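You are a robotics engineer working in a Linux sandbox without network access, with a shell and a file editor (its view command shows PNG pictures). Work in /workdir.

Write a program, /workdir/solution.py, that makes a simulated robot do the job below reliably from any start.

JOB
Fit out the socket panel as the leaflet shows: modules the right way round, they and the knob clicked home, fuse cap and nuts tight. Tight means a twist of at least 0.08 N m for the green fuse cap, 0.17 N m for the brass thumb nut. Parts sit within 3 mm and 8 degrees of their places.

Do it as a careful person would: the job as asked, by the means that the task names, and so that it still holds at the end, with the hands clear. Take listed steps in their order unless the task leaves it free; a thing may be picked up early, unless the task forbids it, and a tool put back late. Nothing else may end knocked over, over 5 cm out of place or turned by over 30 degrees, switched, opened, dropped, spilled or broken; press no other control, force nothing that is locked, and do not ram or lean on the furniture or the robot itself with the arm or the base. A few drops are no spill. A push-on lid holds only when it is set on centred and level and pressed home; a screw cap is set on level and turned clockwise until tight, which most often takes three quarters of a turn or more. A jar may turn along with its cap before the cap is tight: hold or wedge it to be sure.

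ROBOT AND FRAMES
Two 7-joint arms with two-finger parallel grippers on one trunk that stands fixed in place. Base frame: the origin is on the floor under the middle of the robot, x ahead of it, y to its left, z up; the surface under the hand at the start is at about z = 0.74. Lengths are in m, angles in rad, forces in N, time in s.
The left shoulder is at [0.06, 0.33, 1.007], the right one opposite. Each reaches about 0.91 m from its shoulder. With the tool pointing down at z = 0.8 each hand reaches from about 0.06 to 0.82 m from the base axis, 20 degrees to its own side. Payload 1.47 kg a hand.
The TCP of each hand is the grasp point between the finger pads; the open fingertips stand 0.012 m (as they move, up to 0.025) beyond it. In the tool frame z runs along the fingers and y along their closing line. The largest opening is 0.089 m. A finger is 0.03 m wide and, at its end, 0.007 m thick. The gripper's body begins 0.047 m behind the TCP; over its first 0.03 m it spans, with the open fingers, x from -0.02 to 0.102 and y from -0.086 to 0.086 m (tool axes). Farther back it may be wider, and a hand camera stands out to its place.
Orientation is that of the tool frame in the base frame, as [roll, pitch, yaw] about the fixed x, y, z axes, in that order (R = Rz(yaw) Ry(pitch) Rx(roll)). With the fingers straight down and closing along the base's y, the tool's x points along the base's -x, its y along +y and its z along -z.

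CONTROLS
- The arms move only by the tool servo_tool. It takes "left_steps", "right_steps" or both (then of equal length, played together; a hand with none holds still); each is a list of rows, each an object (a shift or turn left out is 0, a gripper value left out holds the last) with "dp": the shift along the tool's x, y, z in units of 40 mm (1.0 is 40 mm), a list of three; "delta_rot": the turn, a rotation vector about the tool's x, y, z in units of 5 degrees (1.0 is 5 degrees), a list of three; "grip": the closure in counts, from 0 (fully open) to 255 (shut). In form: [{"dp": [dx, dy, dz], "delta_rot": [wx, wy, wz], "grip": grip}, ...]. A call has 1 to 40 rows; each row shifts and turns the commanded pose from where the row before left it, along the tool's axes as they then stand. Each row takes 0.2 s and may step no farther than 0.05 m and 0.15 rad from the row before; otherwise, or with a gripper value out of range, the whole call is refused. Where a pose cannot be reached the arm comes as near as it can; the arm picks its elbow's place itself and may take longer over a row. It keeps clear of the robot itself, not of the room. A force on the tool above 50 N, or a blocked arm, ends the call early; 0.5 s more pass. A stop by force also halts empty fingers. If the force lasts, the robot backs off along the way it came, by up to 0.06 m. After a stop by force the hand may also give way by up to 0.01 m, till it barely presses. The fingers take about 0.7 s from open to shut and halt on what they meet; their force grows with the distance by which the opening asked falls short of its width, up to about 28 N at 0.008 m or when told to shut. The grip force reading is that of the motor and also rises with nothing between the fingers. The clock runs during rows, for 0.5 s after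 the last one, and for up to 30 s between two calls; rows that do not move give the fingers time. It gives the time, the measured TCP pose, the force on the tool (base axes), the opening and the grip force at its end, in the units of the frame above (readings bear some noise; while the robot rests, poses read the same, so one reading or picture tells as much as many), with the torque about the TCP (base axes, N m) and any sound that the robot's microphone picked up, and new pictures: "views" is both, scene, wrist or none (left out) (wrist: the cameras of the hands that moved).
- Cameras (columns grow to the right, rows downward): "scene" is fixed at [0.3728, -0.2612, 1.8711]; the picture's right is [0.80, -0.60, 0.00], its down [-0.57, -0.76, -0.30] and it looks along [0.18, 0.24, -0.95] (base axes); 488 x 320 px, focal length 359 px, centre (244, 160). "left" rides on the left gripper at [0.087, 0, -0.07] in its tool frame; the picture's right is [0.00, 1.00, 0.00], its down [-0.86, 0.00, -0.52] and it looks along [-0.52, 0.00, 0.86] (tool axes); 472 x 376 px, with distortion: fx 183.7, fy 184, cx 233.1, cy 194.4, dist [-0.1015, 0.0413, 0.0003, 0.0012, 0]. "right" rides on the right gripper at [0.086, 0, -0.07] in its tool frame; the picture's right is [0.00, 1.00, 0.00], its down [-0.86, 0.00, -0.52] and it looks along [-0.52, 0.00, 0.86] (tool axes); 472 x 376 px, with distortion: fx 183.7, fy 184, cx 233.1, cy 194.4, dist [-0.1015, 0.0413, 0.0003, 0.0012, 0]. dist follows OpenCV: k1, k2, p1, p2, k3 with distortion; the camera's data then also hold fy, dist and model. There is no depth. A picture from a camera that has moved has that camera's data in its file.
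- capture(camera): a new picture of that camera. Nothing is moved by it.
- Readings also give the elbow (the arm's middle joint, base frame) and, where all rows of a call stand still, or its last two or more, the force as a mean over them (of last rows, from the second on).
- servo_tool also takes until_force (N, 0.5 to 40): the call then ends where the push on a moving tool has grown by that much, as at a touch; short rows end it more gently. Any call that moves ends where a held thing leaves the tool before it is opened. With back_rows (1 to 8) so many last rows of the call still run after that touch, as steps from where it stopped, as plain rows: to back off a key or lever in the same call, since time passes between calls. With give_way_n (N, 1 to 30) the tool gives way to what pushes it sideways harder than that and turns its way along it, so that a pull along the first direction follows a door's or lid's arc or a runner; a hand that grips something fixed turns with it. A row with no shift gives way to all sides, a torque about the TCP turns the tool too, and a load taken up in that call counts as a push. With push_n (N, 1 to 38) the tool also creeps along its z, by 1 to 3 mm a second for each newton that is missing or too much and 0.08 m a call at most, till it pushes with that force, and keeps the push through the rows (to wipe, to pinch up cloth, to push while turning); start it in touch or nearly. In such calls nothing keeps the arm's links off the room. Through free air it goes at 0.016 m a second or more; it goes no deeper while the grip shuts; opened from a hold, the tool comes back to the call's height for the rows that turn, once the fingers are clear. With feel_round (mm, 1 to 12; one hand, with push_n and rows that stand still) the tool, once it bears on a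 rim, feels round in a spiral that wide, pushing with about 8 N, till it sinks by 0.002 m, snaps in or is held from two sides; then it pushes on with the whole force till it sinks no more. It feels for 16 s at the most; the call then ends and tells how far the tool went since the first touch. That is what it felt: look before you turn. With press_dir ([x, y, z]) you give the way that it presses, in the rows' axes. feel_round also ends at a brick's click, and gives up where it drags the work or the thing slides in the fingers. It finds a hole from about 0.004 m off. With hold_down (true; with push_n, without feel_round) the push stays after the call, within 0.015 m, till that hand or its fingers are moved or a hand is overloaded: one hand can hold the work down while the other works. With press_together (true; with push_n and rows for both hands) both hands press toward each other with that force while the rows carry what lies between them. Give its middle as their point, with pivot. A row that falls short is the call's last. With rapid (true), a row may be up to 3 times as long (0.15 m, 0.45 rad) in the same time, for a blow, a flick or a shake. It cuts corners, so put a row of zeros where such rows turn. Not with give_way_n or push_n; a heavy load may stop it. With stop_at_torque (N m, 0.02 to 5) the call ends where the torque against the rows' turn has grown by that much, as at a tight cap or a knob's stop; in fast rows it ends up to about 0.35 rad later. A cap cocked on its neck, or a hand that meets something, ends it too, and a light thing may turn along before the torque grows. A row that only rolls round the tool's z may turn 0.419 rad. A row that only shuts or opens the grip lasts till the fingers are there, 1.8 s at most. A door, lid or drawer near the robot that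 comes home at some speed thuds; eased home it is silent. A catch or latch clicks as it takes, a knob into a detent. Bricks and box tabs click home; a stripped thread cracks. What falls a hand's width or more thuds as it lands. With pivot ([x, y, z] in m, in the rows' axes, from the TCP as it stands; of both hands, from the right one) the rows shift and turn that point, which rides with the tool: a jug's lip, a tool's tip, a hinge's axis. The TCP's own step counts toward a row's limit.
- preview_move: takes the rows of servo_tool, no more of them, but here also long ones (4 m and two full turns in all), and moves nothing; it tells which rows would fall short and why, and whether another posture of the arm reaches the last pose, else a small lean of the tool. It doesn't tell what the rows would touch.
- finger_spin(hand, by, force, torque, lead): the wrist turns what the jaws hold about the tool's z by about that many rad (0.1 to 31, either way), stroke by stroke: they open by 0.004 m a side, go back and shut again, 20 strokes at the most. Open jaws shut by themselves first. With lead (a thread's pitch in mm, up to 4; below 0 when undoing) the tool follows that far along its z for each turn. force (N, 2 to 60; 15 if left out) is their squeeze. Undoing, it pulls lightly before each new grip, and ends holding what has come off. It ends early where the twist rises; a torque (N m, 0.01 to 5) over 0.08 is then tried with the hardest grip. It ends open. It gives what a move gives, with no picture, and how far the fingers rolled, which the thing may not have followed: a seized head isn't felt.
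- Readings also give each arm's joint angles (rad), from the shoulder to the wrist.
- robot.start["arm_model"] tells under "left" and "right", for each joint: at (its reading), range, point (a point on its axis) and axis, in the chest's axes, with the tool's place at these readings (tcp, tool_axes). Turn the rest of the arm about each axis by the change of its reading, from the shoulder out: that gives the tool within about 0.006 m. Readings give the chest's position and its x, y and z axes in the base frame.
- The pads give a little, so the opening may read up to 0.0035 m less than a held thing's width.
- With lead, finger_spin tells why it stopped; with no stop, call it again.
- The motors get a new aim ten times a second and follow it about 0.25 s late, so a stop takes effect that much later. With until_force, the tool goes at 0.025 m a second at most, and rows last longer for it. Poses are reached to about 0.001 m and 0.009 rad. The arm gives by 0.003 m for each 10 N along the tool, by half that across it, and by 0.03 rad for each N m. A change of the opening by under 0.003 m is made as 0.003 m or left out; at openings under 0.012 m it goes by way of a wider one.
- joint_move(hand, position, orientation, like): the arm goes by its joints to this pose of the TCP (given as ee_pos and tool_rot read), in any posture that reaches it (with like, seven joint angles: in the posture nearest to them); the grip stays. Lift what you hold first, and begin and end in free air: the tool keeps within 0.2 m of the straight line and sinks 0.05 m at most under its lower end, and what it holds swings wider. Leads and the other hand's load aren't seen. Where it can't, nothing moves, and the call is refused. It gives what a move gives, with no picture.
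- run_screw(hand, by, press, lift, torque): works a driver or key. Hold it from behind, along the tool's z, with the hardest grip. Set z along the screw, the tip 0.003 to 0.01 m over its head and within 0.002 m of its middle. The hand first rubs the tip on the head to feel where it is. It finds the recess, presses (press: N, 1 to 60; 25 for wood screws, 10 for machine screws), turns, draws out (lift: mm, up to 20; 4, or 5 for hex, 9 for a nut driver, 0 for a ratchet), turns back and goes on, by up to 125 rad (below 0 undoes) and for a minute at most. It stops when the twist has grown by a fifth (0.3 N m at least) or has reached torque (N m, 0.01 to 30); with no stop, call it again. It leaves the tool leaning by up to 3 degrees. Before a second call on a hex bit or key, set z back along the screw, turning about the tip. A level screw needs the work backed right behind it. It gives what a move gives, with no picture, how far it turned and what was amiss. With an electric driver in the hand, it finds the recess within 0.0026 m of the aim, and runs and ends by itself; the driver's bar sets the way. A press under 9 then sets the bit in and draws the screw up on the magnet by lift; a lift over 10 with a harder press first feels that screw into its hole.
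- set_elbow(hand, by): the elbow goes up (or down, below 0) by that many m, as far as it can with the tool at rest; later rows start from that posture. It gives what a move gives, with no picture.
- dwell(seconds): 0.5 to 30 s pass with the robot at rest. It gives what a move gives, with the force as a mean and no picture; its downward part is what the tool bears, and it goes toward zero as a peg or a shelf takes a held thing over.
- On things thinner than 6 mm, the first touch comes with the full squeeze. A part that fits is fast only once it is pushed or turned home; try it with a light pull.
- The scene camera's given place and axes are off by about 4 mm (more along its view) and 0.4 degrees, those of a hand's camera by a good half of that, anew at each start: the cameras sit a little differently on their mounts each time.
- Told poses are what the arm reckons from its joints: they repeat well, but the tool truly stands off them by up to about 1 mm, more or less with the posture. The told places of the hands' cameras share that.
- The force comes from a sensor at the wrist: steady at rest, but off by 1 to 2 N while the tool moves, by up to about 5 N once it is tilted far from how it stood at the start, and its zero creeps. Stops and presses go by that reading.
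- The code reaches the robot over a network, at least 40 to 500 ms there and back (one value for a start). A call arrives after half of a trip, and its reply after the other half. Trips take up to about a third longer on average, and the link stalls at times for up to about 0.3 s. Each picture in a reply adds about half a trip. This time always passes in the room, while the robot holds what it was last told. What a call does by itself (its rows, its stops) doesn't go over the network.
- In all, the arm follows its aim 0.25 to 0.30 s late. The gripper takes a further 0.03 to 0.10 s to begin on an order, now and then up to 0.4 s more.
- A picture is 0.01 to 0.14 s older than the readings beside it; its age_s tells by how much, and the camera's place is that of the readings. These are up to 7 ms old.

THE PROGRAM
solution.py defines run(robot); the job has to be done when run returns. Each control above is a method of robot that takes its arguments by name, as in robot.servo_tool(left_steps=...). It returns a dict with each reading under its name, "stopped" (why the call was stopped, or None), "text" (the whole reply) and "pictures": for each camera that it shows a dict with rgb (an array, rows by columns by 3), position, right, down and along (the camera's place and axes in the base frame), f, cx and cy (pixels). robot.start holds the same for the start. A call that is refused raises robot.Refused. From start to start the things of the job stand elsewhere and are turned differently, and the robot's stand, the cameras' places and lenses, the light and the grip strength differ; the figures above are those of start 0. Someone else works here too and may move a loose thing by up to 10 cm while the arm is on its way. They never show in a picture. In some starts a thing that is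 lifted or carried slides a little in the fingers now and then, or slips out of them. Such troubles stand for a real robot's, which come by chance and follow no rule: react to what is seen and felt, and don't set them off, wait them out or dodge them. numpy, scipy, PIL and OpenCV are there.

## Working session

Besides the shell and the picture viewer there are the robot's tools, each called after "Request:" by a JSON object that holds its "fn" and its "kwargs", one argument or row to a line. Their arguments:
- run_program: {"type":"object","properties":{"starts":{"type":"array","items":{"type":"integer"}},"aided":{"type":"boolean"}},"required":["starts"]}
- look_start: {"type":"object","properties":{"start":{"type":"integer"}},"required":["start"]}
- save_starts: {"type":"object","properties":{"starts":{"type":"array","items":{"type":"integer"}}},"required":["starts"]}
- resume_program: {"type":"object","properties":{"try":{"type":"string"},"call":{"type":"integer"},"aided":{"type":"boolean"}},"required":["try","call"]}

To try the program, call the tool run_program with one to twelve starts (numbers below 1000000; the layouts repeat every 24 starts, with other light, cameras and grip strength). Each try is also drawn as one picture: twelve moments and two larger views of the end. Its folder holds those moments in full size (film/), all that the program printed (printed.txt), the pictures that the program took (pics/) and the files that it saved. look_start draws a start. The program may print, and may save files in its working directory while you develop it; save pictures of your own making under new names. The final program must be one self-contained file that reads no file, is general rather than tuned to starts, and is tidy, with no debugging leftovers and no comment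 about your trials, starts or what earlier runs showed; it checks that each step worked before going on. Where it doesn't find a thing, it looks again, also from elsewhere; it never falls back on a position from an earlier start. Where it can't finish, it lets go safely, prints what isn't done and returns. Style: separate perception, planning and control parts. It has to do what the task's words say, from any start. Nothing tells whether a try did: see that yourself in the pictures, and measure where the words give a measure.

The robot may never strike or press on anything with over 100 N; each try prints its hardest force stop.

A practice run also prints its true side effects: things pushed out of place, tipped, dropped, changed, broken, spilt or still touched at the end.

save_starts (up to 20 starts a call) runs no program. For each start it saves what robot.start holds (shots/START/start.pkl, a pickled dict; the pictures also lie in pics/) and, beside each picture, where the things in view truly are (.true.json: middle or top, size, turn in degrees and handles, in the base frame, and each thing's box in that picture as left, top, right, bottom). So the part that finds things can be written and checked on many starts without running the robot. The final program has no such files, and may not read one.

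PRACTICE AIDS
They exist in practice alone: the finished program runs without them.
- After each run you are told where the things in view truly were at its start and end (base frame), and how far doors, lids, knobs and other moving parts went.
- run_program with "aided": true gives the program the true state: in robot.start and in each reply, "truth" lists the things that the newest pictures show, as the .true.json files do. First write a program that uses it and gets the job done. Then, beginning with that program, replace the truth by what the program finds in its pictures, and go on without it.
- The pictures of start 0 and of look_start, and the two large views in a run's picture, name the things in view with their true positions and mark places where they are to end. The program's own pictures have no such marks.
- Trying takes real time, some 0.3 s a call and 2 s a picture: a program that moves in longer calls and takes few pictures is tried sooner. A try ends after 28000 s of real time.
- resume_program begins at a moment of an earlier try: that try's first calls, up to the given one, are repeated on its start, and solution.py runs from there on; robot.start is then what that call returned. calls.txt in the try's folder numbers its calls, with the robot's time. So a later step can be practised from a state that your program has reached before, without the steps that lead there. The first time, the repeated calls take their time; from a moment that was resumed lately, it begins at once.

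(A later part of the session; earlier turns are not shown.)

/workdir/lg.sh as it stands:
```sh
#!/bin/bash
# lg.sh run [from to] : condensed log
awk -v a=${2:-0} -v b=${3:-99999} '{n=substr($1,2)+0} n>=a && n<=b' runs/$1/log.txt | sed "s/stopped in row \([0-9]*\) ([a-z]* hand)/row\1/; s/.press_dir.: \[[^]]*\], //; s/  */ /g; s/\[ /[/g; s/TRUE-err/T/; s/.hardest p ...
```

```bash
cd /workdir && ALL=1 ./lg.sh 015_start3 465 474 | cut -c1-170;  ALL=1 ./lg.sh 015_start2 660 667 | cut -c1-170; ALL=1 ./lg.sh 015_start3 361 366 | cut -c1-170; ALL=1 ./lg.sh 015_start1 644 650 | cut -c1-170; Q=1 ALL=1 ./lg.sh 015_start2 376 384 | cut -c1-170
```

```text
465 view 64 right
465 HELD 0.49 tool d [-0.1 -0.1 -0. ] r [-0. -0. 0.] T [0.6 0.6 0. ] yaw 149.0 tilt 0 foot 0.805
465 PANEL [0.3 0.1 -0. ] -0.08
466 r 3 p [596. -69.3 822.7] F [-0.8 0.5 -0.3] w24.8 
466 TRIM d[-0.1 -0.1 0.3] r[0.0, -0.03, 0.31] -> d[-0.1 -0.1 0.3] r[0.0, -0.03, 0.31]
467 r 10 {uf: 4} p [596.4 -69.1 811.5] F [-1.4 1. 0.2] w24.8 [row8: TOUCH]
467 OFFERED d[0.3 0.1 5.1] r[0.0, -0.03, 0.31]
468 r 5 {push_n: 10, feel_round: 4} p [596. -69.8 809.8] F [-0.1 -0.3 12.2] w24.8 [the right went: [-0.0003, -0.0007, -0.002]]
469 r 1 p [596. -69.8 809.7] F [-1.3 0.5 0.4] w32.8 
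470 r 1 p [592.1 -71. 805.5] F [-0.3 0.7 -0.5] w33.2 
471 finge r 0 {by: 25, lead: 0.8, torque: 0.26} p [596.3 -69.8 805.1] F [-0.5 -1.7 -0.8] w36.8 [fingers rolled: 20.071, strokes: 7]
472 finge r 0 {by: 25, lead: 0.8, torque: 0.26} p [596.5 -69.4 803.9] F [-0.3 -0.9 -0.8] w36.0 [fingers rolled: 15.708, strokes: 6]
473 finge r 0 {by: 25, lead: 0.8, torque: 0.26} p [596.3 -68.5 803.7] F [-1.3 0.4 -0.1] w36.4 [fingers rolled: 1.71, strokes: 4, stopped: the twist at the wrist rose to t
474 r 3 p [596.4 -69. 848.8] F [-1.2 0.3 0. ] w36.4 
474 ===== the thumb nut at 190 mm in the narrow row real 1117
474 PLAN right (840.9 -135.6 770.9 tw15 ln30) w25/39 -> (403.0 -3.9 770.9 tw105 ln30) relay 1.23
660 r 3 p [595.9 -270.3 821.5] F [1.2 0. -0.2] w24.7 
660 TRIM d[-0.2 -0.4 -0.4] r[-0.11, -0.21, 0.16] -> d[-0.2 -0.4 -0.4] r[-0.11, -0.21, 0.16]
661 r 10 {uf: 4} p [596.1 -270.2 811.1] F [1.2 -0.1 0.4] w24.7 [row7: TOUCH]
661 OFFERED d[0. -0.3 5.2] r[-0.11, -0.09, 0.16]
662 r 5 {push_n: 10, feel_round: 4} p [596. -270.5 809. ] F [2.6 -0.7 5.6] w24.7 [the right went: [-0.0002, -0.0003, -0.002]]
663 r 1 p [596. -270.5 808.9] F [1.1 0.1 0.2] w32.9 
664 r 1 p [593.9 -271.6 811.2] F [1. -0.1 0.1] w32.9 
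665 finge r 0 {by: 25, lead: 0.8, torque: 0.26} p [596.2 -269.8 810.3] F [1. -0.1 0.3] w37.7 [fingers rolled: 20.42, strokes: 7]
666 finge r 0 {by: 25, lead: 0.8, torque: 0.26} p [596.1 -269.9 809.8] F [1.2 0. 0. ] w57.6 [fingers rolled: 14.818, strokes: 7, stopped: the twist at the wrist rose to t
667 r 3 p [595.7 -269.6 855. ] F [1.2 0.2 0.3] w57.6 
667 ===== the thumb nut at 190 mm in the narrow row real 1539
667 PLAN right (739.9 -453.1 768.3 tw-15 ln0) w25/39 -> (529.2 110.1 806.3 tw45 ln0) SEATS 0.07
361 l 2 p [596. 263.6 856. ] F [0.4 0.2 0. ] w24.8 
361 TRIM d[0.6 0.5 -0. ] r[0.21, 0.0, -0.07] -> d[0.6 0.5 -0. ] r[0.21, 0.0, -0.07]
362 view 52 left
362 HELD 0.46 tool d [0.4 0.2 0. ] r [0. -0. 0.] T [0.2 -0.5 -0.3] yaw -50.0 tilt 0 foot 0.818
362 PANEL [-0.6 -0.9 -0. ] 0.36
363 l 3 p [594.7 262.6 844.2] F [0.3 0.1 -0.2] w24.8 
363 TRIM d[0.3 0.1 0.2] r[0.21, 0.0, 0.03] -> d[0.3 0.1 0.2] r[0.21, 0.0, 0.03]
364 l 16 {uf: 4} p [596. 262.5 822.9] F [0.8 -0.1 0.6] w24.8 [row13: TOUCH]
364 OFFERED d[1.6 -0. 5.9] r[0.21, -0.11, 0.03]
365 finge l 0 {by: 25, lead: 2, torque: 0.13} p [595.5 262.6 820.3] F [0.1 0.2 -0.2] w38.0 [fingers rolled: 18.326, strokes: 8, stopped: the twist at the wrist rose to th
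366 l 3 p [595. 262.8 865. ] F [-0.1 0.1 -0.4] w38.0 
366 PRINT SKIP the fuse cap at 142 mm in the wide row did not screw down
644 r 3 p [596.1 -219.6 822. ] F [-0.3 1.2 -1.1] w24.8 
644 TRIM d[-0.1 -0.4 -0.3] r[-0.0, -0.09, -0.26] -> d[-0.1 -0.4 -0.3] r[-0.0, -0.09, -0.26]
645 r 10 {uf: 4} p [596.2 -219.4 811.3] F [-0.7 1. -0.3] w24.8 [row8: TOUCH]
645 OFFERED d[-0. -0.2 5. ] r[0.0, -0.09, -0.15]
646 r 5 {push_n: 10, feel_round: 4} p [596.1 -218.9 810. ] F [0.1 1. -0.9] w24.8 [the right went: [0.0, 0.0003, -0.0011], row5: SANK]
647 r 1 p [596.1 -218.8 809.9] F [-0.4 1.1 -0.1] w32.8 
648 r 1 p [596.5 -218.6 815.8] F [-0.4 1.1 -0.3] w32.8 
649 finge r 0 {by: 25, lead: 0.8, torque: 0.26} p [595.6 -219.3 813.6] F [-0.6 1.2 -0.7] w37.2 [fingers rolled: 20.42, strokes: 7]
650 finge r 0 {by: 25, lead: 0.8, torque: 0.26} p [596.4 -219.6 812.3] F [-0.7 1.4 -0.2] w37.5 [fingers rolled: 15.708, strokes: 6]
376 l 7 {uf: 5} p [647.6 202.2 769.9] F [0.7 0.2 -0.5] w46.1 q [6 47 1 81 16 63 48] 
377 l 1 p [647.7 202.2 770.3] F [0.8 0.2 -0.2] w32.4 q [6 47 1 81 16 63 48] 
378 l 2 p [647.8 202.2 799.9] F [0.4 0.1 -0.8] w32.4 q [6 44 1 81 16 66 49] 
379 l 5 p [647.9 203.3 890. ] F [0.1 0.1 -0.8] w32.4 q [6 38 1 76 15 77 51] 
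379 REFUSED joint_move it found no way there; nothing moved [68. 53. -3. 70. -40. 116. 143.]
380 joint l 0 p [503.8 75.4 841.4] F [0.4 -0.6 0.8] w31.9 q [38 46 -2 72 -12 97 97] 
380 REFUSED joint_move it found no way there; nothing moved [68. 53. -3. 70. -40. 116. 143.]
381 joint l 0 p [450.3 33.8 854.1] F [-0.6 -1.3 1.1] w31.9 q [53 49 -2 71 -26 107 120] 
381 REFUSED joint_move it found no way there; nothing moved [68. 53. -3. 70. -40. 116. 143.]
381 PRINT Trying again: the left arm refused a move: it found no way there; nothing moved.
382 l 2 p [450.4 33.7 884.1] F [0.1 -1. 1.4] w31.9 q [53 47 -3 70 -27 109 118] 
382 REFUSED joint_move it found no way there; nothing moved [26. 12. 1. 134. 68. 48. -132.]
383 joint l 0 p [359.2 -15.7 826.2] F [0.5 0. 0. ] w31.9 q [39 30 0 102 20 78 -6] 
384 joint l 0 p [406.6 11.7 832.8] F [0.3 0.8 -1.2] w31.9 q [25 12 3 134 68 47 -132] 
```

```bash
cd /workdir && wc -l src/*.py dev.py && cat src/10_head.py src/15_things.py
```

```text
  194 src/10_head.py
  131 src/15_things.py
   34 src/17_hand.py
  192 src/20_view.py
   91 src/25_panel.py
  237 src/27_parts.py
   81 src/29_bench.py
  360 src/30_plan.py
  147 src/40_control.py
  369 src/50_job.py
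   97 dev.py
 1933 total
"""Fits out the socket panel as its leaflet shows.

The file has five parts: the shapes of the things, perception, planning, control, and the job itself.
Lengths are in metres. A thing's own frame has its origin in the middle of its foot and z up; on the
panel, x points to the row of wide bays and y to the end with the fuse holder. The mark of a module
lies on its own +x side, so a fitted module has the axes of the panel.
"""
from dataclasses import dataclass, field

import cv2
import numpy as np
from scipy import ndimage
from scipy.optimize import least_squares
from scipy.spatial import ConvexHull
from scipy.spatial.transform import Rotation

MM = 0.001
DEG = np.pi / 180
EX, EY, EZ = np.eye(3)
TABLE_Z = 0.74


# ======================================================================================================
# Geometry and shapes
# ======================================================================================================

def unit(v):
    v = np.asarray(v, float)
    return v / np.maximum(np.linalg.norm(v, axis=-1, keepdims=True), 1e-12)


def wrap(angle):
    return (angle + np.pi) % (2 * np.pi) - np.pi


def turn(vector):
    """The rotation matrix of a rotation vector."""
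    return cv2.Rodrigues(np.asarray(vector, float))[0]


def turn_vector(matrix):
    return Rotation.from_matrix(matrix).as_rotvec()


def turn_onto(a, b):
    """The smallest rotation that takes direction a onto direction b."""
    axis = np.cross(a, b)
    return turn(unit(axis) * np.arctan2(np.linalg.norm(axis), a @ b))


def angle_between(a, b):
    return float(np.arccos(np.clip(unit(a) @ unit(b), -1, 1)))


def heading(v):
    return float(np.arctan2(v[1], v[0]))


class Pose:
    """A rigid transform: rotation matrix R and position p."""

    def __init__(self, R=None, p=(0, 0, 0)):
        self.R = np.eye(3) if R is None else np.asarray(R, float)
        self.p = np.asarray(p, float)

    def __call__(self, points):
        return np.asarray(points, float) @ self.R.T + self.p

    def __mul__(self, other):
        return Pose(self.R @ other.R, self(other.p))

    def inverse(self):
        return Pose(self.R.T, -self.R.T @ self.p)

    def shifted(self, by):
        return Pose(self.R, self.p + by)

    def turned(self, R, about):
        return Pose(R @ self.R, about + R @ (self.p - about))


def level_pose(x, y, z, yaw=0.0):
    return Pose(turn(yaw * EZ), (x, y, z))


class Solid:
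    """A convex body, given by its corners."""

    def __init__(self, corners):
        self.corners = np.asarray(corners, float)
        self.hull = ConvexHull(self.corners)
        self.planes = np.unique(self.hull.equations.round(7), axis=0)

    def creases(self):
        """Yields the ends of each edge and the normals of the two faces that meet in it."""
        hull = self.hull
        for face, neighbours in enumerate(hull.neighbors):
            for k, other in enumerate(neighbours):
                normals = hull.equations[[face, other], :3]
                if other > face and normals[0] @ normals[1] < 0.9999:
                    yield self.corners[np.delete(hull.simplices[face], k)], normals

    def hides(self, points, eye):
        """Which of the points the body hides from the eye."""
        depth = points @ self.planes[:, :3].T + self.planes[:, 3] + 0.3 * MM
        rate = (eye - points) @ self.planes[:, :3].T
        cross = -depth / np.where(np.abs(rate) < 1e-9, 1e-9, rate)
        enters = np.where(rate < 0, cross, 0).max(axis=1)
        leaves = np.where(rate >= 0, cross, 1).min(axis=1)
        return np.maximum(enters, 0) < np.minimum(leaves, 1)


def rectangle(size_x, size_y, z, x=0.0, y=0.0):
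    """The corners of a level rectangle, anticlockwise; sizes are given in mm, as in all shapes."""
    signs = [(1, 1), (-1, 1), (-1, -1), (1, -1)]
    return np.array([(x + a * size_x / 2, y + b * size_y / 2, z) for a, b in signs]) * MM


def circle(diameter, z, x=0.0, y=0.0, count=24):
    a = np.arange(count) * 2 * np.pi / count
    return np.stack([x + diameter / 2 * np.cos(a), y + diameter / 2 * np.sin(a), np.full(count, z)], axis=1) * MM


def block(size_x, size_y, low, high, x=0.0, y=0.0):
    return Solid(np.vstack([rectangle(size_x, size_y, z, x, y) for z in (low, high)]))


def cylinder(diameter, low, high, x=0.0, y=0.0):
    return Solid(np.vstack([circle(diameter, z, x, y) for z in (low, high)]))


def surface_points(solids, spacing):
    """Points all over the faces of the solids."""
    points = []
    for solid in solids:
        for a, b, c in solid.corners[solid.hull.simplices]:
            count = int(max(np.linalg.norm(b - a), np.linalg.norm(c - a), np.linalg.norm(c - b)) / spacing) + 1
            i, j = np.triu_indices(count + 1)
            points.append(a + np.outer(j - i, b - a) / count + np.outer(i, c - a) / count)
    points = np.vstack(points)
    return points[np.unique(np.rint(points / spacing * 1.5), axis=0, return_index=True)[1]]


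class Shape:
    """Convex solids, with outlines drawn on their upper faces, as the points along their edges.

    An outline is a loop of corners and a shade: -1 where its inside is darker than what surrounds it,
    +1 where it is lighter, 0 where either may be.
    """

    def __init__(self, solids, outlines=(), spacing=2.5 * MM, edges=None):
        self.solids = list(solids)
        self.corners = np.vstack([solid.corners for solid in self.solids])
        self.low, self.high = self.corners.min(axis=0), self.corners.max(axis=0)
        self.centre = (self.low + self.high) / 2
        if edges is None:
            rows = []
            for solid in self.solids:
                for ends, normals in solid.creases():
                    rows += self._sample(ends, normals, 0, spacing)
            for loop, shade in outlines:
                for ends in zip(loop, np.roll(loop, -1, axis=0)):
                    rows += self._sample(ends, (EZ, EZ), shade, spacing)
            edges = [np.array(column) for column in zip(*rows)]
        self.points, self.along, self.face_a, self.face_b, self.shade = edges
        bend = (self.face_a * self.face_b).sum(axis=1)
        self.rounded = (bend > 0.9) & (bend < 0.99999)

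    @staticmethod
    def _sample(ends, normals, shade, spacing):
        a, b = ends
        count = max(1, round(np.linalg.norm(b - a) / spacing))
        return [(a + (b - a) * (k + 0.5) / count, unit(b - a), *normals, shade) for k in range(count)]

    @classmethod
    def joined(cls, members, near, radius):
        """One shape of several shapes at their poses, with only the edges within radius of a point."""
        solids = [Solid(pose(solid.corners)) for shape, pose in members for solid in shape.solids]
        edges = [(pose(s.points), s.along @ pose.R.T, s.face_a @ pose.R.T, s.face_b @ pose.R.T, s.shade)
                 for s, pose in members]
        edges = [np.concatenate(column) for column in zip(*edges)]
        keep = np.linalg.norm(edges[0] - near, axis=1) < radius
        return cls(solids, edges=[column[keep] for column in edges])

    def seen_from(self, eye):
        """The indices of the edge points that show from the eye, which is given in the shape's frame."""
        sight = unit(eye - self.points)
        a, b = (sight * self.face_a).sum(axis=1), (sight * self.face_b).sum(axis=1)
        index = np.flatnonzero(np.where(self.rounded, a * b < 0, np.maximum(a, b) > 0.12))
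        if len(self.solids) > 1:
            for solid in self.solids:
                index = index[~solid.hides(self.points[index], eye)]
        return index

@dataclass(eq=False)
class Kind:
    """A kind of part.

    colour is in units of the bench top's. marks are the discs (x, y, diameter, shade) on its face, at
    height face. While it is being fitted, the fingers must stay grip_height over its foot.
    """
    name: str
    solids: list
    colour: tuple
    grip_height: float
    marks: list = ()
    face: float = 0.0
    windows: list = ()
    round: bool = False

    def __post_init__(self):
        outlines = [(circle(size, self.face, x, y, 12), shade) for x, y, size, shade in self.marks if size > 5]
        outlines += [(loop, 0) for loop in self.windows]
        self.shape = Shape(self.solids, outlines, spacing=(4 if self.windows else 2) * MM)
        self.body = Shape(self.solids[:1])
        self.size = self.body.high - self.body.low
        self.skin = surface_points(self.solids[:1], (12 if self.windows else 8) * MM)


def switch(name, colour):
    rocker = np.vstack([rectangle(24, 15, 31), rectangle(24, 15, 33.4) + np.outer([-1, 1, 1, -1], 1.5 * MM * EZ)])
    return Kind(name, [block(32, 22, 0, 31), Solid(rocker)], colour, 19, [(7, 0, 6.5, -1)], 32.6)


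PANEL_HEIGHT, BAY_DEPTH, PLATE_THICKNESS = 30, 16, 8
WIDE_ROW, NARROW_ROW = 33.5, -33.5
COLUMNS = [142.5 - 57 * k for k in range(6)]
STUDS = [(x, y) for y in (-190, 190) for x in (NARROW_ROW, WIDE_ROW)]
BAYS = ([rectangle(42.8, 42.8, PANEL_HEIGHT, WIDE_ROW, y) for y in COLUMNS[1:]]
        + [rectangle(32.8, 22.8, PANEL_HEIGHT, NARROW_ROW, y) for y in COLUMNS[:1] + COLUMNS[2:]]
        + [circle(18.6, PANEL_HEIGHT, NARROW_ROW, COLUMNS[1])])
PANEL = Shape([block(138, 420, 0, PANEL_HEIGHT), cylinder(18.4, PANEL_HEIGHT, 48, WIDE_ROW, COLUMNS[0])],
              [(loop, -1) for loop in BAYS], spacing=3 * MM)
PANEL_FITTINGS = Shape([cylinder(6, PANEL_HEIGHT, 50, x, y) for x, y in STUDS]
                       + [block(24, 464, 0, 8), block(12, 36, 0, 22, 30, -226)])
RACK = Shape([block(160, 9, 0, 12, 42, y) for y in (-113, 113)] + [block(12, 220, 0, 6, 42)])

WHITE, CREAM = (1.25, 1.23, 1.22), (1.16, 1.08, 0.9)
MODULE_BODY = block(42, 42, 0, 32)
DIAL = [(r * np.cos(a), r * np.sin(a), 2.2, 1) for a in np.arange(-135, 136, 27) * DEG for r in (14.7, 17.3)]
PORTS = [(x, y, 5, -0.5) for x in (3.5, -7.5) for y in (-5, 0, 5)]
STUD_HOLES = [circle(7, PLATE_THICKNESS, 0, y, 8) for y in (-190, 190)]

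SOCKET = Kind("socket", [MODULE_BODY], WHITE, 19, [(10, 0, 8, -1), (-8, 9, 5.6, -1), (-8, -9, 5.6, -1)], 32)
CHARGER = Kind("charger", [MODULE_BODY], (0.38, 0.43, 0.55), 19, PORTS + [(14, 0, 5, 1)], 32)
TIMER = Kind("timer", [MODULE_BODY, cylinder(6, 32, 42)], (0.23, 0.4, 0.68), 19, DIAL, 32)
WHITE_SWITCH = switch("white switch", WHITE)
RED_SWITCH = switch("red switch", (0.82, 0.24, 0.24))
PILOT = Kind("pilot light", [Solid(np.vstack([circle(18, 0), circle(18, 29.5), circle(12, 33)]))],
             (1.0, 0.6, 0.24), 18.5, round=True)
KNOB = Kind("timer knob", [cylinder(24, 0, 16)], (0.26, 0.28, 0.32), 3, round=True)
FUSE = Kind("fuse", [cylinder(6, 0, 32)], (1.05, 1.03, 1.0), 20.5, round=True)
FUSE_STAND = Kind("fuse stand", [block(40, 40, 0, 14), cylinder(6, 14, 36)], (0.78, 0.62, 0.42), 3)
FUSE_IN_STAND = Pose(p=4 * MM * EZ)
CAP = Kind("fuse cap", [cylinder(24.8, 0, 27.5)], (0.22, 0.54, 0.34), 12, round=True)
NUT = Kind("thumb nut", [cylinder(24.8, 0, 13)], (0.68, 0.55, 0.19), 3, round=True)
NARROW_PLATE = Kind("narrow plate", [block(46, 410, 0, PLATE_THICKNESS)], CREAM, 1, windows=(
    [rectangle(34, 24, PLATE_THICKNESS, 0, y) for y in COLUMNS[:1] + COLUMNS[2:]]
    + [circle(20, PLATE_THICKNESS, 0, COLUMNS[1])] + STUD_HOLES))
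WIDE_PLATE = Kind("wide plate", [block(56, 410, 0, PLATE_THICKNESS)], CREAM, 1, windows=(
    [rectangle(44, 44, PLATE_THICKNESS, 0, y) for y in COLUMNS[1:]]
    + [circle(28, PLATE_THICKNESS, 0, COLUMNS[0])] + STUD_HOLES))
PLATES = (NARROW_PLATE, WIDE_PLATE)


@dataclass(eq=False)
class Part:
    """A part where it was last seen; sure tells that its way round is known."""
    kind: Kind
    pose: Pose
    match: float = 1.0
    sure: bool = False
    views: list = field(default_factory=list)

    @property
    def centre(self):
        return self.pose(self.kind.body.centre)

    @property
    def corners(self):
        return self.pose(self.kind.shape.corners)

    @property
    def upright(self):
        return self.pose.R[2, 2] > 0.9


@dataclass(eq=False)
class Seat:
    """A place of the leaflet, in mm in the panel's frame.

    The part's foot passes rim on its way in and ends at foot; within entered of that it has found its way.
    """
    kind: Kind
    x: float
    y: float
    foot: float
    rim: float
    entered: float
    fastening: str
    torque: float = 0.0
    pitch: float = 0.0

    @property
    def pose(self):
        return Pose(p=np.array([self.x, self.y, self.foot]) * MM)

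    def __str__(self):
        return f"the {self.kind.name} at {self.y:.0f} mm in the {'wide' if self.x > 0 else 'narrow'} row"


def bay(kind, row, column):
    return Seat(kind, row, COLUMNS[column], PANEL_HEIGHT - BAY_DEPTH, PANEL_HEIGHT, 12, "click")


LEAFLET = ([bay(SOCKET, WIDE_ROW, column) for column in (2, 3, 4)]
           + [bay(CHARGER, WIDE_ROW, 5), bay(TIMER, WIDE_ROW, 1)]
           + [bay(WHITE_SWITCH, NARROW_ROW, column) for column in (5, 4, 3, 2)]
           + [bay(PILOT, NARROW_ROW, 1), bay(RED_SWITCH, NARROW_ROW, 0)]
           + [Seat(KNOB, WIDE_ROW, COLUMNS[1], 47, 56, 6, "click"), Seat(FUSE, WIDE_ROW, COLUMNS[0], 30, 48, 3, "loose")]
           + [Seat(CAP, WIDE_ROW, COLUMNS[0], 39, 62, 7.5, "thread", 0.13, 2)]
           + [Seat(NARROW_PLATE, NARROW_ROW, 0, 30, 50, 2.5, "loose"), Seat(WIDE_PLATE, WIDE_ROW, 0, 30, 67, 2.5, "loose")]
           + [Seat(NUT, x, y, 38, 50, 14, "thread", 0.26, 0.8) for x, y in STUDS])
```

```bash
cd /workdir && cat src/17_hand.py src/20_view.py
```

```text
FULL_OPENING = 0.0887


def fingertip(opening):
    """How far the fingertips stand beyond the TCP at this opening."""
    return float(np.interp(opening / MM, [0, 10, 30, 40, 51, 61, 75, 89],
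                           [24.5, 25.4, 25.3, 24.3, 23.0, 21.4, 17.4, 12.4])) * MM


def finger_solids(opening, _known={}):
    """The fingers and their links in the tool's frame."""
    key = round(opening / MM * 2)
    if key not in _known:
        gap, tip = key / 4, fingertip(opening) / MM
        _known[key] = []
        for side in (-1, 1):
            link = [rectangle(32, 20, tip - 42, 0, side * (gap + 10)), rectangle(40, 50, -47, 0, side * 40)]
            _known[key] += [block(30, 7, tip - 18, tip, 0, side * (gap + 3.5)),
                            block(30, 14, tip - 42, tip - 18, 0, side * (gap + 7)), Solid(np.vstack(link))]
    return _known[key]


HAND_BODY = surface_points([block(44, 172, -77, -47), block(48, 56, -100, -47, 82), block(80, 130, -150, -77),
                            cylinder(100, -300, -150)], 22 * MM)


def finger_points(opening, _known={}):
    key = round(opening / MM)
    if key not in _known:
        solids = finger_solids(key * MM)
        edges = Shape(solids[0:2] + solids[3:5], spacing=5 * MM)
        _known[key] = np.vstack([edges.points, edges.corners, solids[2].corners, solids[5].corners])
    return _known[key]

# ======================================================================================================
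# Perception
# ======================================================================================================

HAND_ROW = 328  # below this row a hand camera sees only the gripper's body


def sample(image, pixels):
    """The image's values at the pixels, interpolated; zero outside of it."""
    flat = np.ascontiguousarray(pixels, np.float32).reshape(-1, 2)
    count = len(flat)
    padded = np.zeros((count // 1024 + 1, 1024, 2), np.float32)
    padded.reshape(-1, 2)[:count] = flat
    values = cv2.remap(image, padded, None, cv2.INTER_LINEAR).reshape(-1, *image.shape[2:])
    return values[:count].reshape(pixels.shape[:-1] + image.shape[2:])


class View:
    """A picture with its camera. The mount is the camera's error of place and axes, in its own frame."""

    def __init__(self, picture, mount=None, tool=None, opening=None):
        u, _, vt = np.linalg.svd(np.column_stack([picture[k] for k in ("right", "down", "along")]))
        self.told = Pose(u @ vt, picture["position"])
        self.focal = np.array([picture["f"], picture.get("fy", picture["f"])], float)
        self.middle = np.array([picture["cx"], picture["cy"]], float) - 0.5
        self.dist = np.asarray(picture.get("dist", np.zeros(5)), float)
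        self.image = np.asarray(picture["rgb"], np.float32)
        self.tool, self.opening = tool, opening
        self.set_mount(np.zeros(6) if mount is None else mount)
        smooth = cv2.GaussianBlur(self.image, (0, 0), 0.6)
        self.slope_u = cv2.Scharr(smooth, -1, 1, 0) / 32
        self.slope_v = cv2.Scharr(smooth, -1, 0, 1) / 32
        self.noise = float(np.percentile(np.sqrt((self.slope_u ** 2 + self.slope_v ** 2).mean(axis=2)), 40))
        self._ridges = self._colours = self._open = None

    def set_mount(self, mount):
        self.pose = self.told * Pose(turn(mount[3:]), mount[:3])
        self.eye = self.pose.p

    def project(self, points):
        local = (np.asarray(points, float) - self.eye) @ self.pose.R
        depth = np.maximum(local[..., 2], 1e-3)
        x, y = np.clip(local[..., 0] / depth, -3, 3), np.clip(local[..., 1] / depth, -3, 3)
        k1, k2, p1, p2, k3 = self.dist
        r2 = x * x + y * y
        radial = 1 + r2 * (k1 + r2 * (k2 + r2 * k3))
        bent = np.stack([x * radial + 2 * p1 * x * y + p2 * (r2 + 2 * x * x),
                         y * radial + 2 * p2 * x * y + p1 * (r2 + 2 * y * y)], axis=-1)
        return self.middle + self.focal * bent

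    def pixel_size(self, points):
        return np.linalg.norm(points - self.eye, axis=-1) / self.focal[0]

    def inside(self, pixels, border=3):
        height, width = self.image.shape[:2]
        u, v = pixels[..., 0], pixels[..., 1]
        return (u > border) & (v > border) & (u < width - 1 - border) & (v < height - 1 - border)

    def shows(self, points, pixels):
        """Which of the points are in the picture and not behind the camera's own hand."""
        shown = self.inside(pixels)
        if self.tool is not None:
            shown &= pixels[..., 1] < HAND_ROW
            to_tool = self.tool.inverse()
            for solid in finger_solids(self.opening):
                shown &= ~solid.hides(to_tool(points), to_tool(self.eye))
        return shown

    def open_area(self):
        """An image that is 1 where the camera's own hand does not cover the picture."""
        if self._open is None:
            self._open = np.ones(self.image.shape[:2], np.float32)
            if self.tool is not None:
                self._open[HAND_ROW:] = 0
                for solid in finger_solids(self.opening):
                    outline = cv2.convexHull(np.rint(self.project(self.tool(solid.corners))).astype(np.int32))
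                    cv2.fillConvexPoly(self._open, outline, 0)
                self._open = cv2.erode(self._open, np.ones((13, 13), np.uint8))
        return self._open

    def colours(self, evened=False):
        """The picture in units of the bench top's colour; if evened, with the soft shadows on it taken out."""
        if self._colours is None:
            pixels = self.project(Grid(15 * MM, (0.3, -0.45), (0.85, 0.5)).at_height(TABLE_Z))
            values = sample(self.image, pixels)[sample(self.open_area(), pixels) > 0.99]
            if len(values) < 20:
                values = self.image[::8, ::8].reshape(-1, 3)
            low, high = np.percentile(values.mean(axis=1), [55, 90])
            bench = np.median(values[(values.mean(axis=1) >= low) & (values.mean(axis=1) <= high)], axis=0)
            colours = self.image / np.maximum(bench, 1)
            light = colours.mean(axis=2)
            bare = (np.ptp(colours, axis=2) < 0.13 * light) & (light > 0.6) & (light < 1.12) & (self.open_area() > 0)
            share, shade = (cv2.GaussianBlur(np.float32(a), (0, 0), 20) for a in (bare, bare * light))
            self._colours = colours, (share + 0.1) / (shade + 0.095)
        colours, gain = self._colours
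        return colours * gain[..., None] if evened else colours

    def ridges(self, soft):
        """The structure tensor of the picture, scaled to about 1 on the crest of every clear edge."""
        if self._ridges is None:
            u, v = self.slope_u, self.slope_v
            tensor = np.dstack([(u * u).mean(axis=2), (u * v).mean(axis=2), (v * v).mean(axis=2)])
            peak = cv2.dilate(tensor[..., 0] + tensor[..., 2], np.ones((3, 3), np.uint8))
            tensor /= (peak + (2.2 * self.noise) ** 2)[..., None]
            self._ridges = tensor, cv2.GaussianBlur(tensor, (0, 0), 0.8)
        return self._ridges[soft]

    def edge_strength(self, pixels, normals, soft=False):
        tensor = sample(self.ridges(soft), pixels)
        a, b = normals[..., 0], normals[..., 1]
        return tensor[..., 0] * a * a + 2 * tensor[..., 1] * a * b + tensor[..., 2] * b * b

    def nearest_edges(self, pixels, normals, shade, reach):
        """For each pixel, how far along its normal the best fitting edge lies, and how clear that is."""
        steps = np.arange(-np.ceil(2 * reach) - 1, np.ceil(2 * reach) + 2) / 2
        line = pixels[:, None] + steps[:, None] * normals[:, None]
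        slope = (sample(self.slope_u, line) * normals[:, None, :1]
                 + sample(self.slope_v, line) * normals[:, None, 1:])
        size = np.sqrt((slope ** 2).mean(axis=2))
        size[slope.mean(axis=2) * shade[:, None] < 0] = 0
        before, here, after = size[:, :-2], size[:, 1:-1], size[:, 2:]
        clear = here ** 2 / (here ** 2 + (3 * self.noise) ** 2) * ((here >= before) & (here > after))
        merit = clear * (here / (here.max(axis=1, keepdims=True) + 1e-6)) ** 0.3
        merit *= np.exp(-0.5 * (steps[1:-1] / reach) ** 2)
        pick = np.arange(len(pixels)), merit.argmax(axis=1)
        curve = np.minimum(before[pick] - 2 * here[pick] + after[pick], -1e-6)
        offset = steps[1:-1][pick[1]] + np.clip(0.25 * (before[pick] - after[pick]) / curve, -0.25, 0.25)
        return offset, clear[pick]


def edges_in_view(shape, pose, view, hidden_by=()):
    """The shape's edge points that the view shows: their places, pixels, normals in the picture and shades."""
    index = shape.seen_from(pose.inverse()(view.eye))
    points = pose(shape.points[index])
    pixels = view.project(points)
    shown = view.shows(points, pixels)
    for other, other_pose in hidden_by:
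        back = other_pose.inverse()
        for solid in other.solids:
            shown &= ~solid.hides(back(points), back(view.eye))
    index, points, pixels = index[shown], points[shown], pixels[shown]
    along = unit(view.project(points + 0.2 * MM * shape.along[index] @ pose.R.T) - pixels)
    return points, pixels, np.stack([along[:, 1], -along[:, 0]], axis=1), shape.shade[index]


def slide_search(shape, pose, views, radius, step=2 * MM, ways=(EX, EY)):
    """Slides the pose along the ways, by up to radius; gives the best match of edges and the pose where it is."""
    shifts = np.mgrid[(slice(-radius, radius + 1e-6, step),) * len(ways)].reshape(len(ways), -1).T
    shifts = shifts[np.linalg.norm(shifts, axis=1) <= radius * 1.1]
    total, count = np.zeros(len(shifts)), 3
    for view in views:
        points, pixels, normals, _ = edges_in_view(shape, pose, view)
        if len(points):
            rate = np.stack([view.project(points + MM * way) - pixels for way in ways]) / MM
            total += view.edge_strength(pixels + np.tensordot(shifts, rate, 1), normals, soft=True).sum(axis=1)
            count += len(points)
    return total.max() / count, pose.shifted(shifts[total.argmax()] @ np.array(ways))


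def fit_pose(shape, pose, views, spread, reaches=(3, 2, 1.5, 1.2), hidden_by=(), axes=np.eye(3)):
    """Moves the pose until the shape's edges lie on those of the views.

    spread is how far the pose may be off, in three shifts and three turns along the given axes.
    """
    moved = np.zeros(6)
    for reach in reaches:
        centre = pose(shape.centre)
        matrix, vector = np.diag(1 / np.square(spread)), -moved / np.square(spread)
        for view in views:
            points, pixels, normals, shade = edges_in_view(shape, pose, view, hidden_by)
            if len(points) == 0:
                continue
            offset, clear = view.nearest_edges(pixels, normals, shade, reach)
            rate = np.stack([((view.project(points + 0.1 * MM * axis) - pixels) * normals).sum(axis=1)
                             for axis in axes.T], axis=1) / (0.1 * MM)
            rate = np.hstack([rate, np.cross((points - centre) @ axes, rate)])
            weight = clear / (1 + (offset / (0.5 * reach)) ** 2) ** 2
            matrix = matrix + rate.T @ (rate * weight[:, None])
            vector = vector + rate.T @ (weight * offset)
        step = np.linalg.solve(matrix, vector)
        moved += step
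        pose = pose.turned(turn(axes @ step[3:]), centre).shifted(axes @ step[:3])
    return pose


def edge_match(shape, pose, views, hidden_by=()):
    """The share, from 0 to 1, of the shape's edges that the views bear out."""
    strengths = [view.edge_strength(*edges_in_view(shape, pose, view, hidden_by)[1:3]) for view in views]
    strengths = np.concatenate(strengths + [[]])
    return float(strengths.sum() / (len(strengths) + 3))
```

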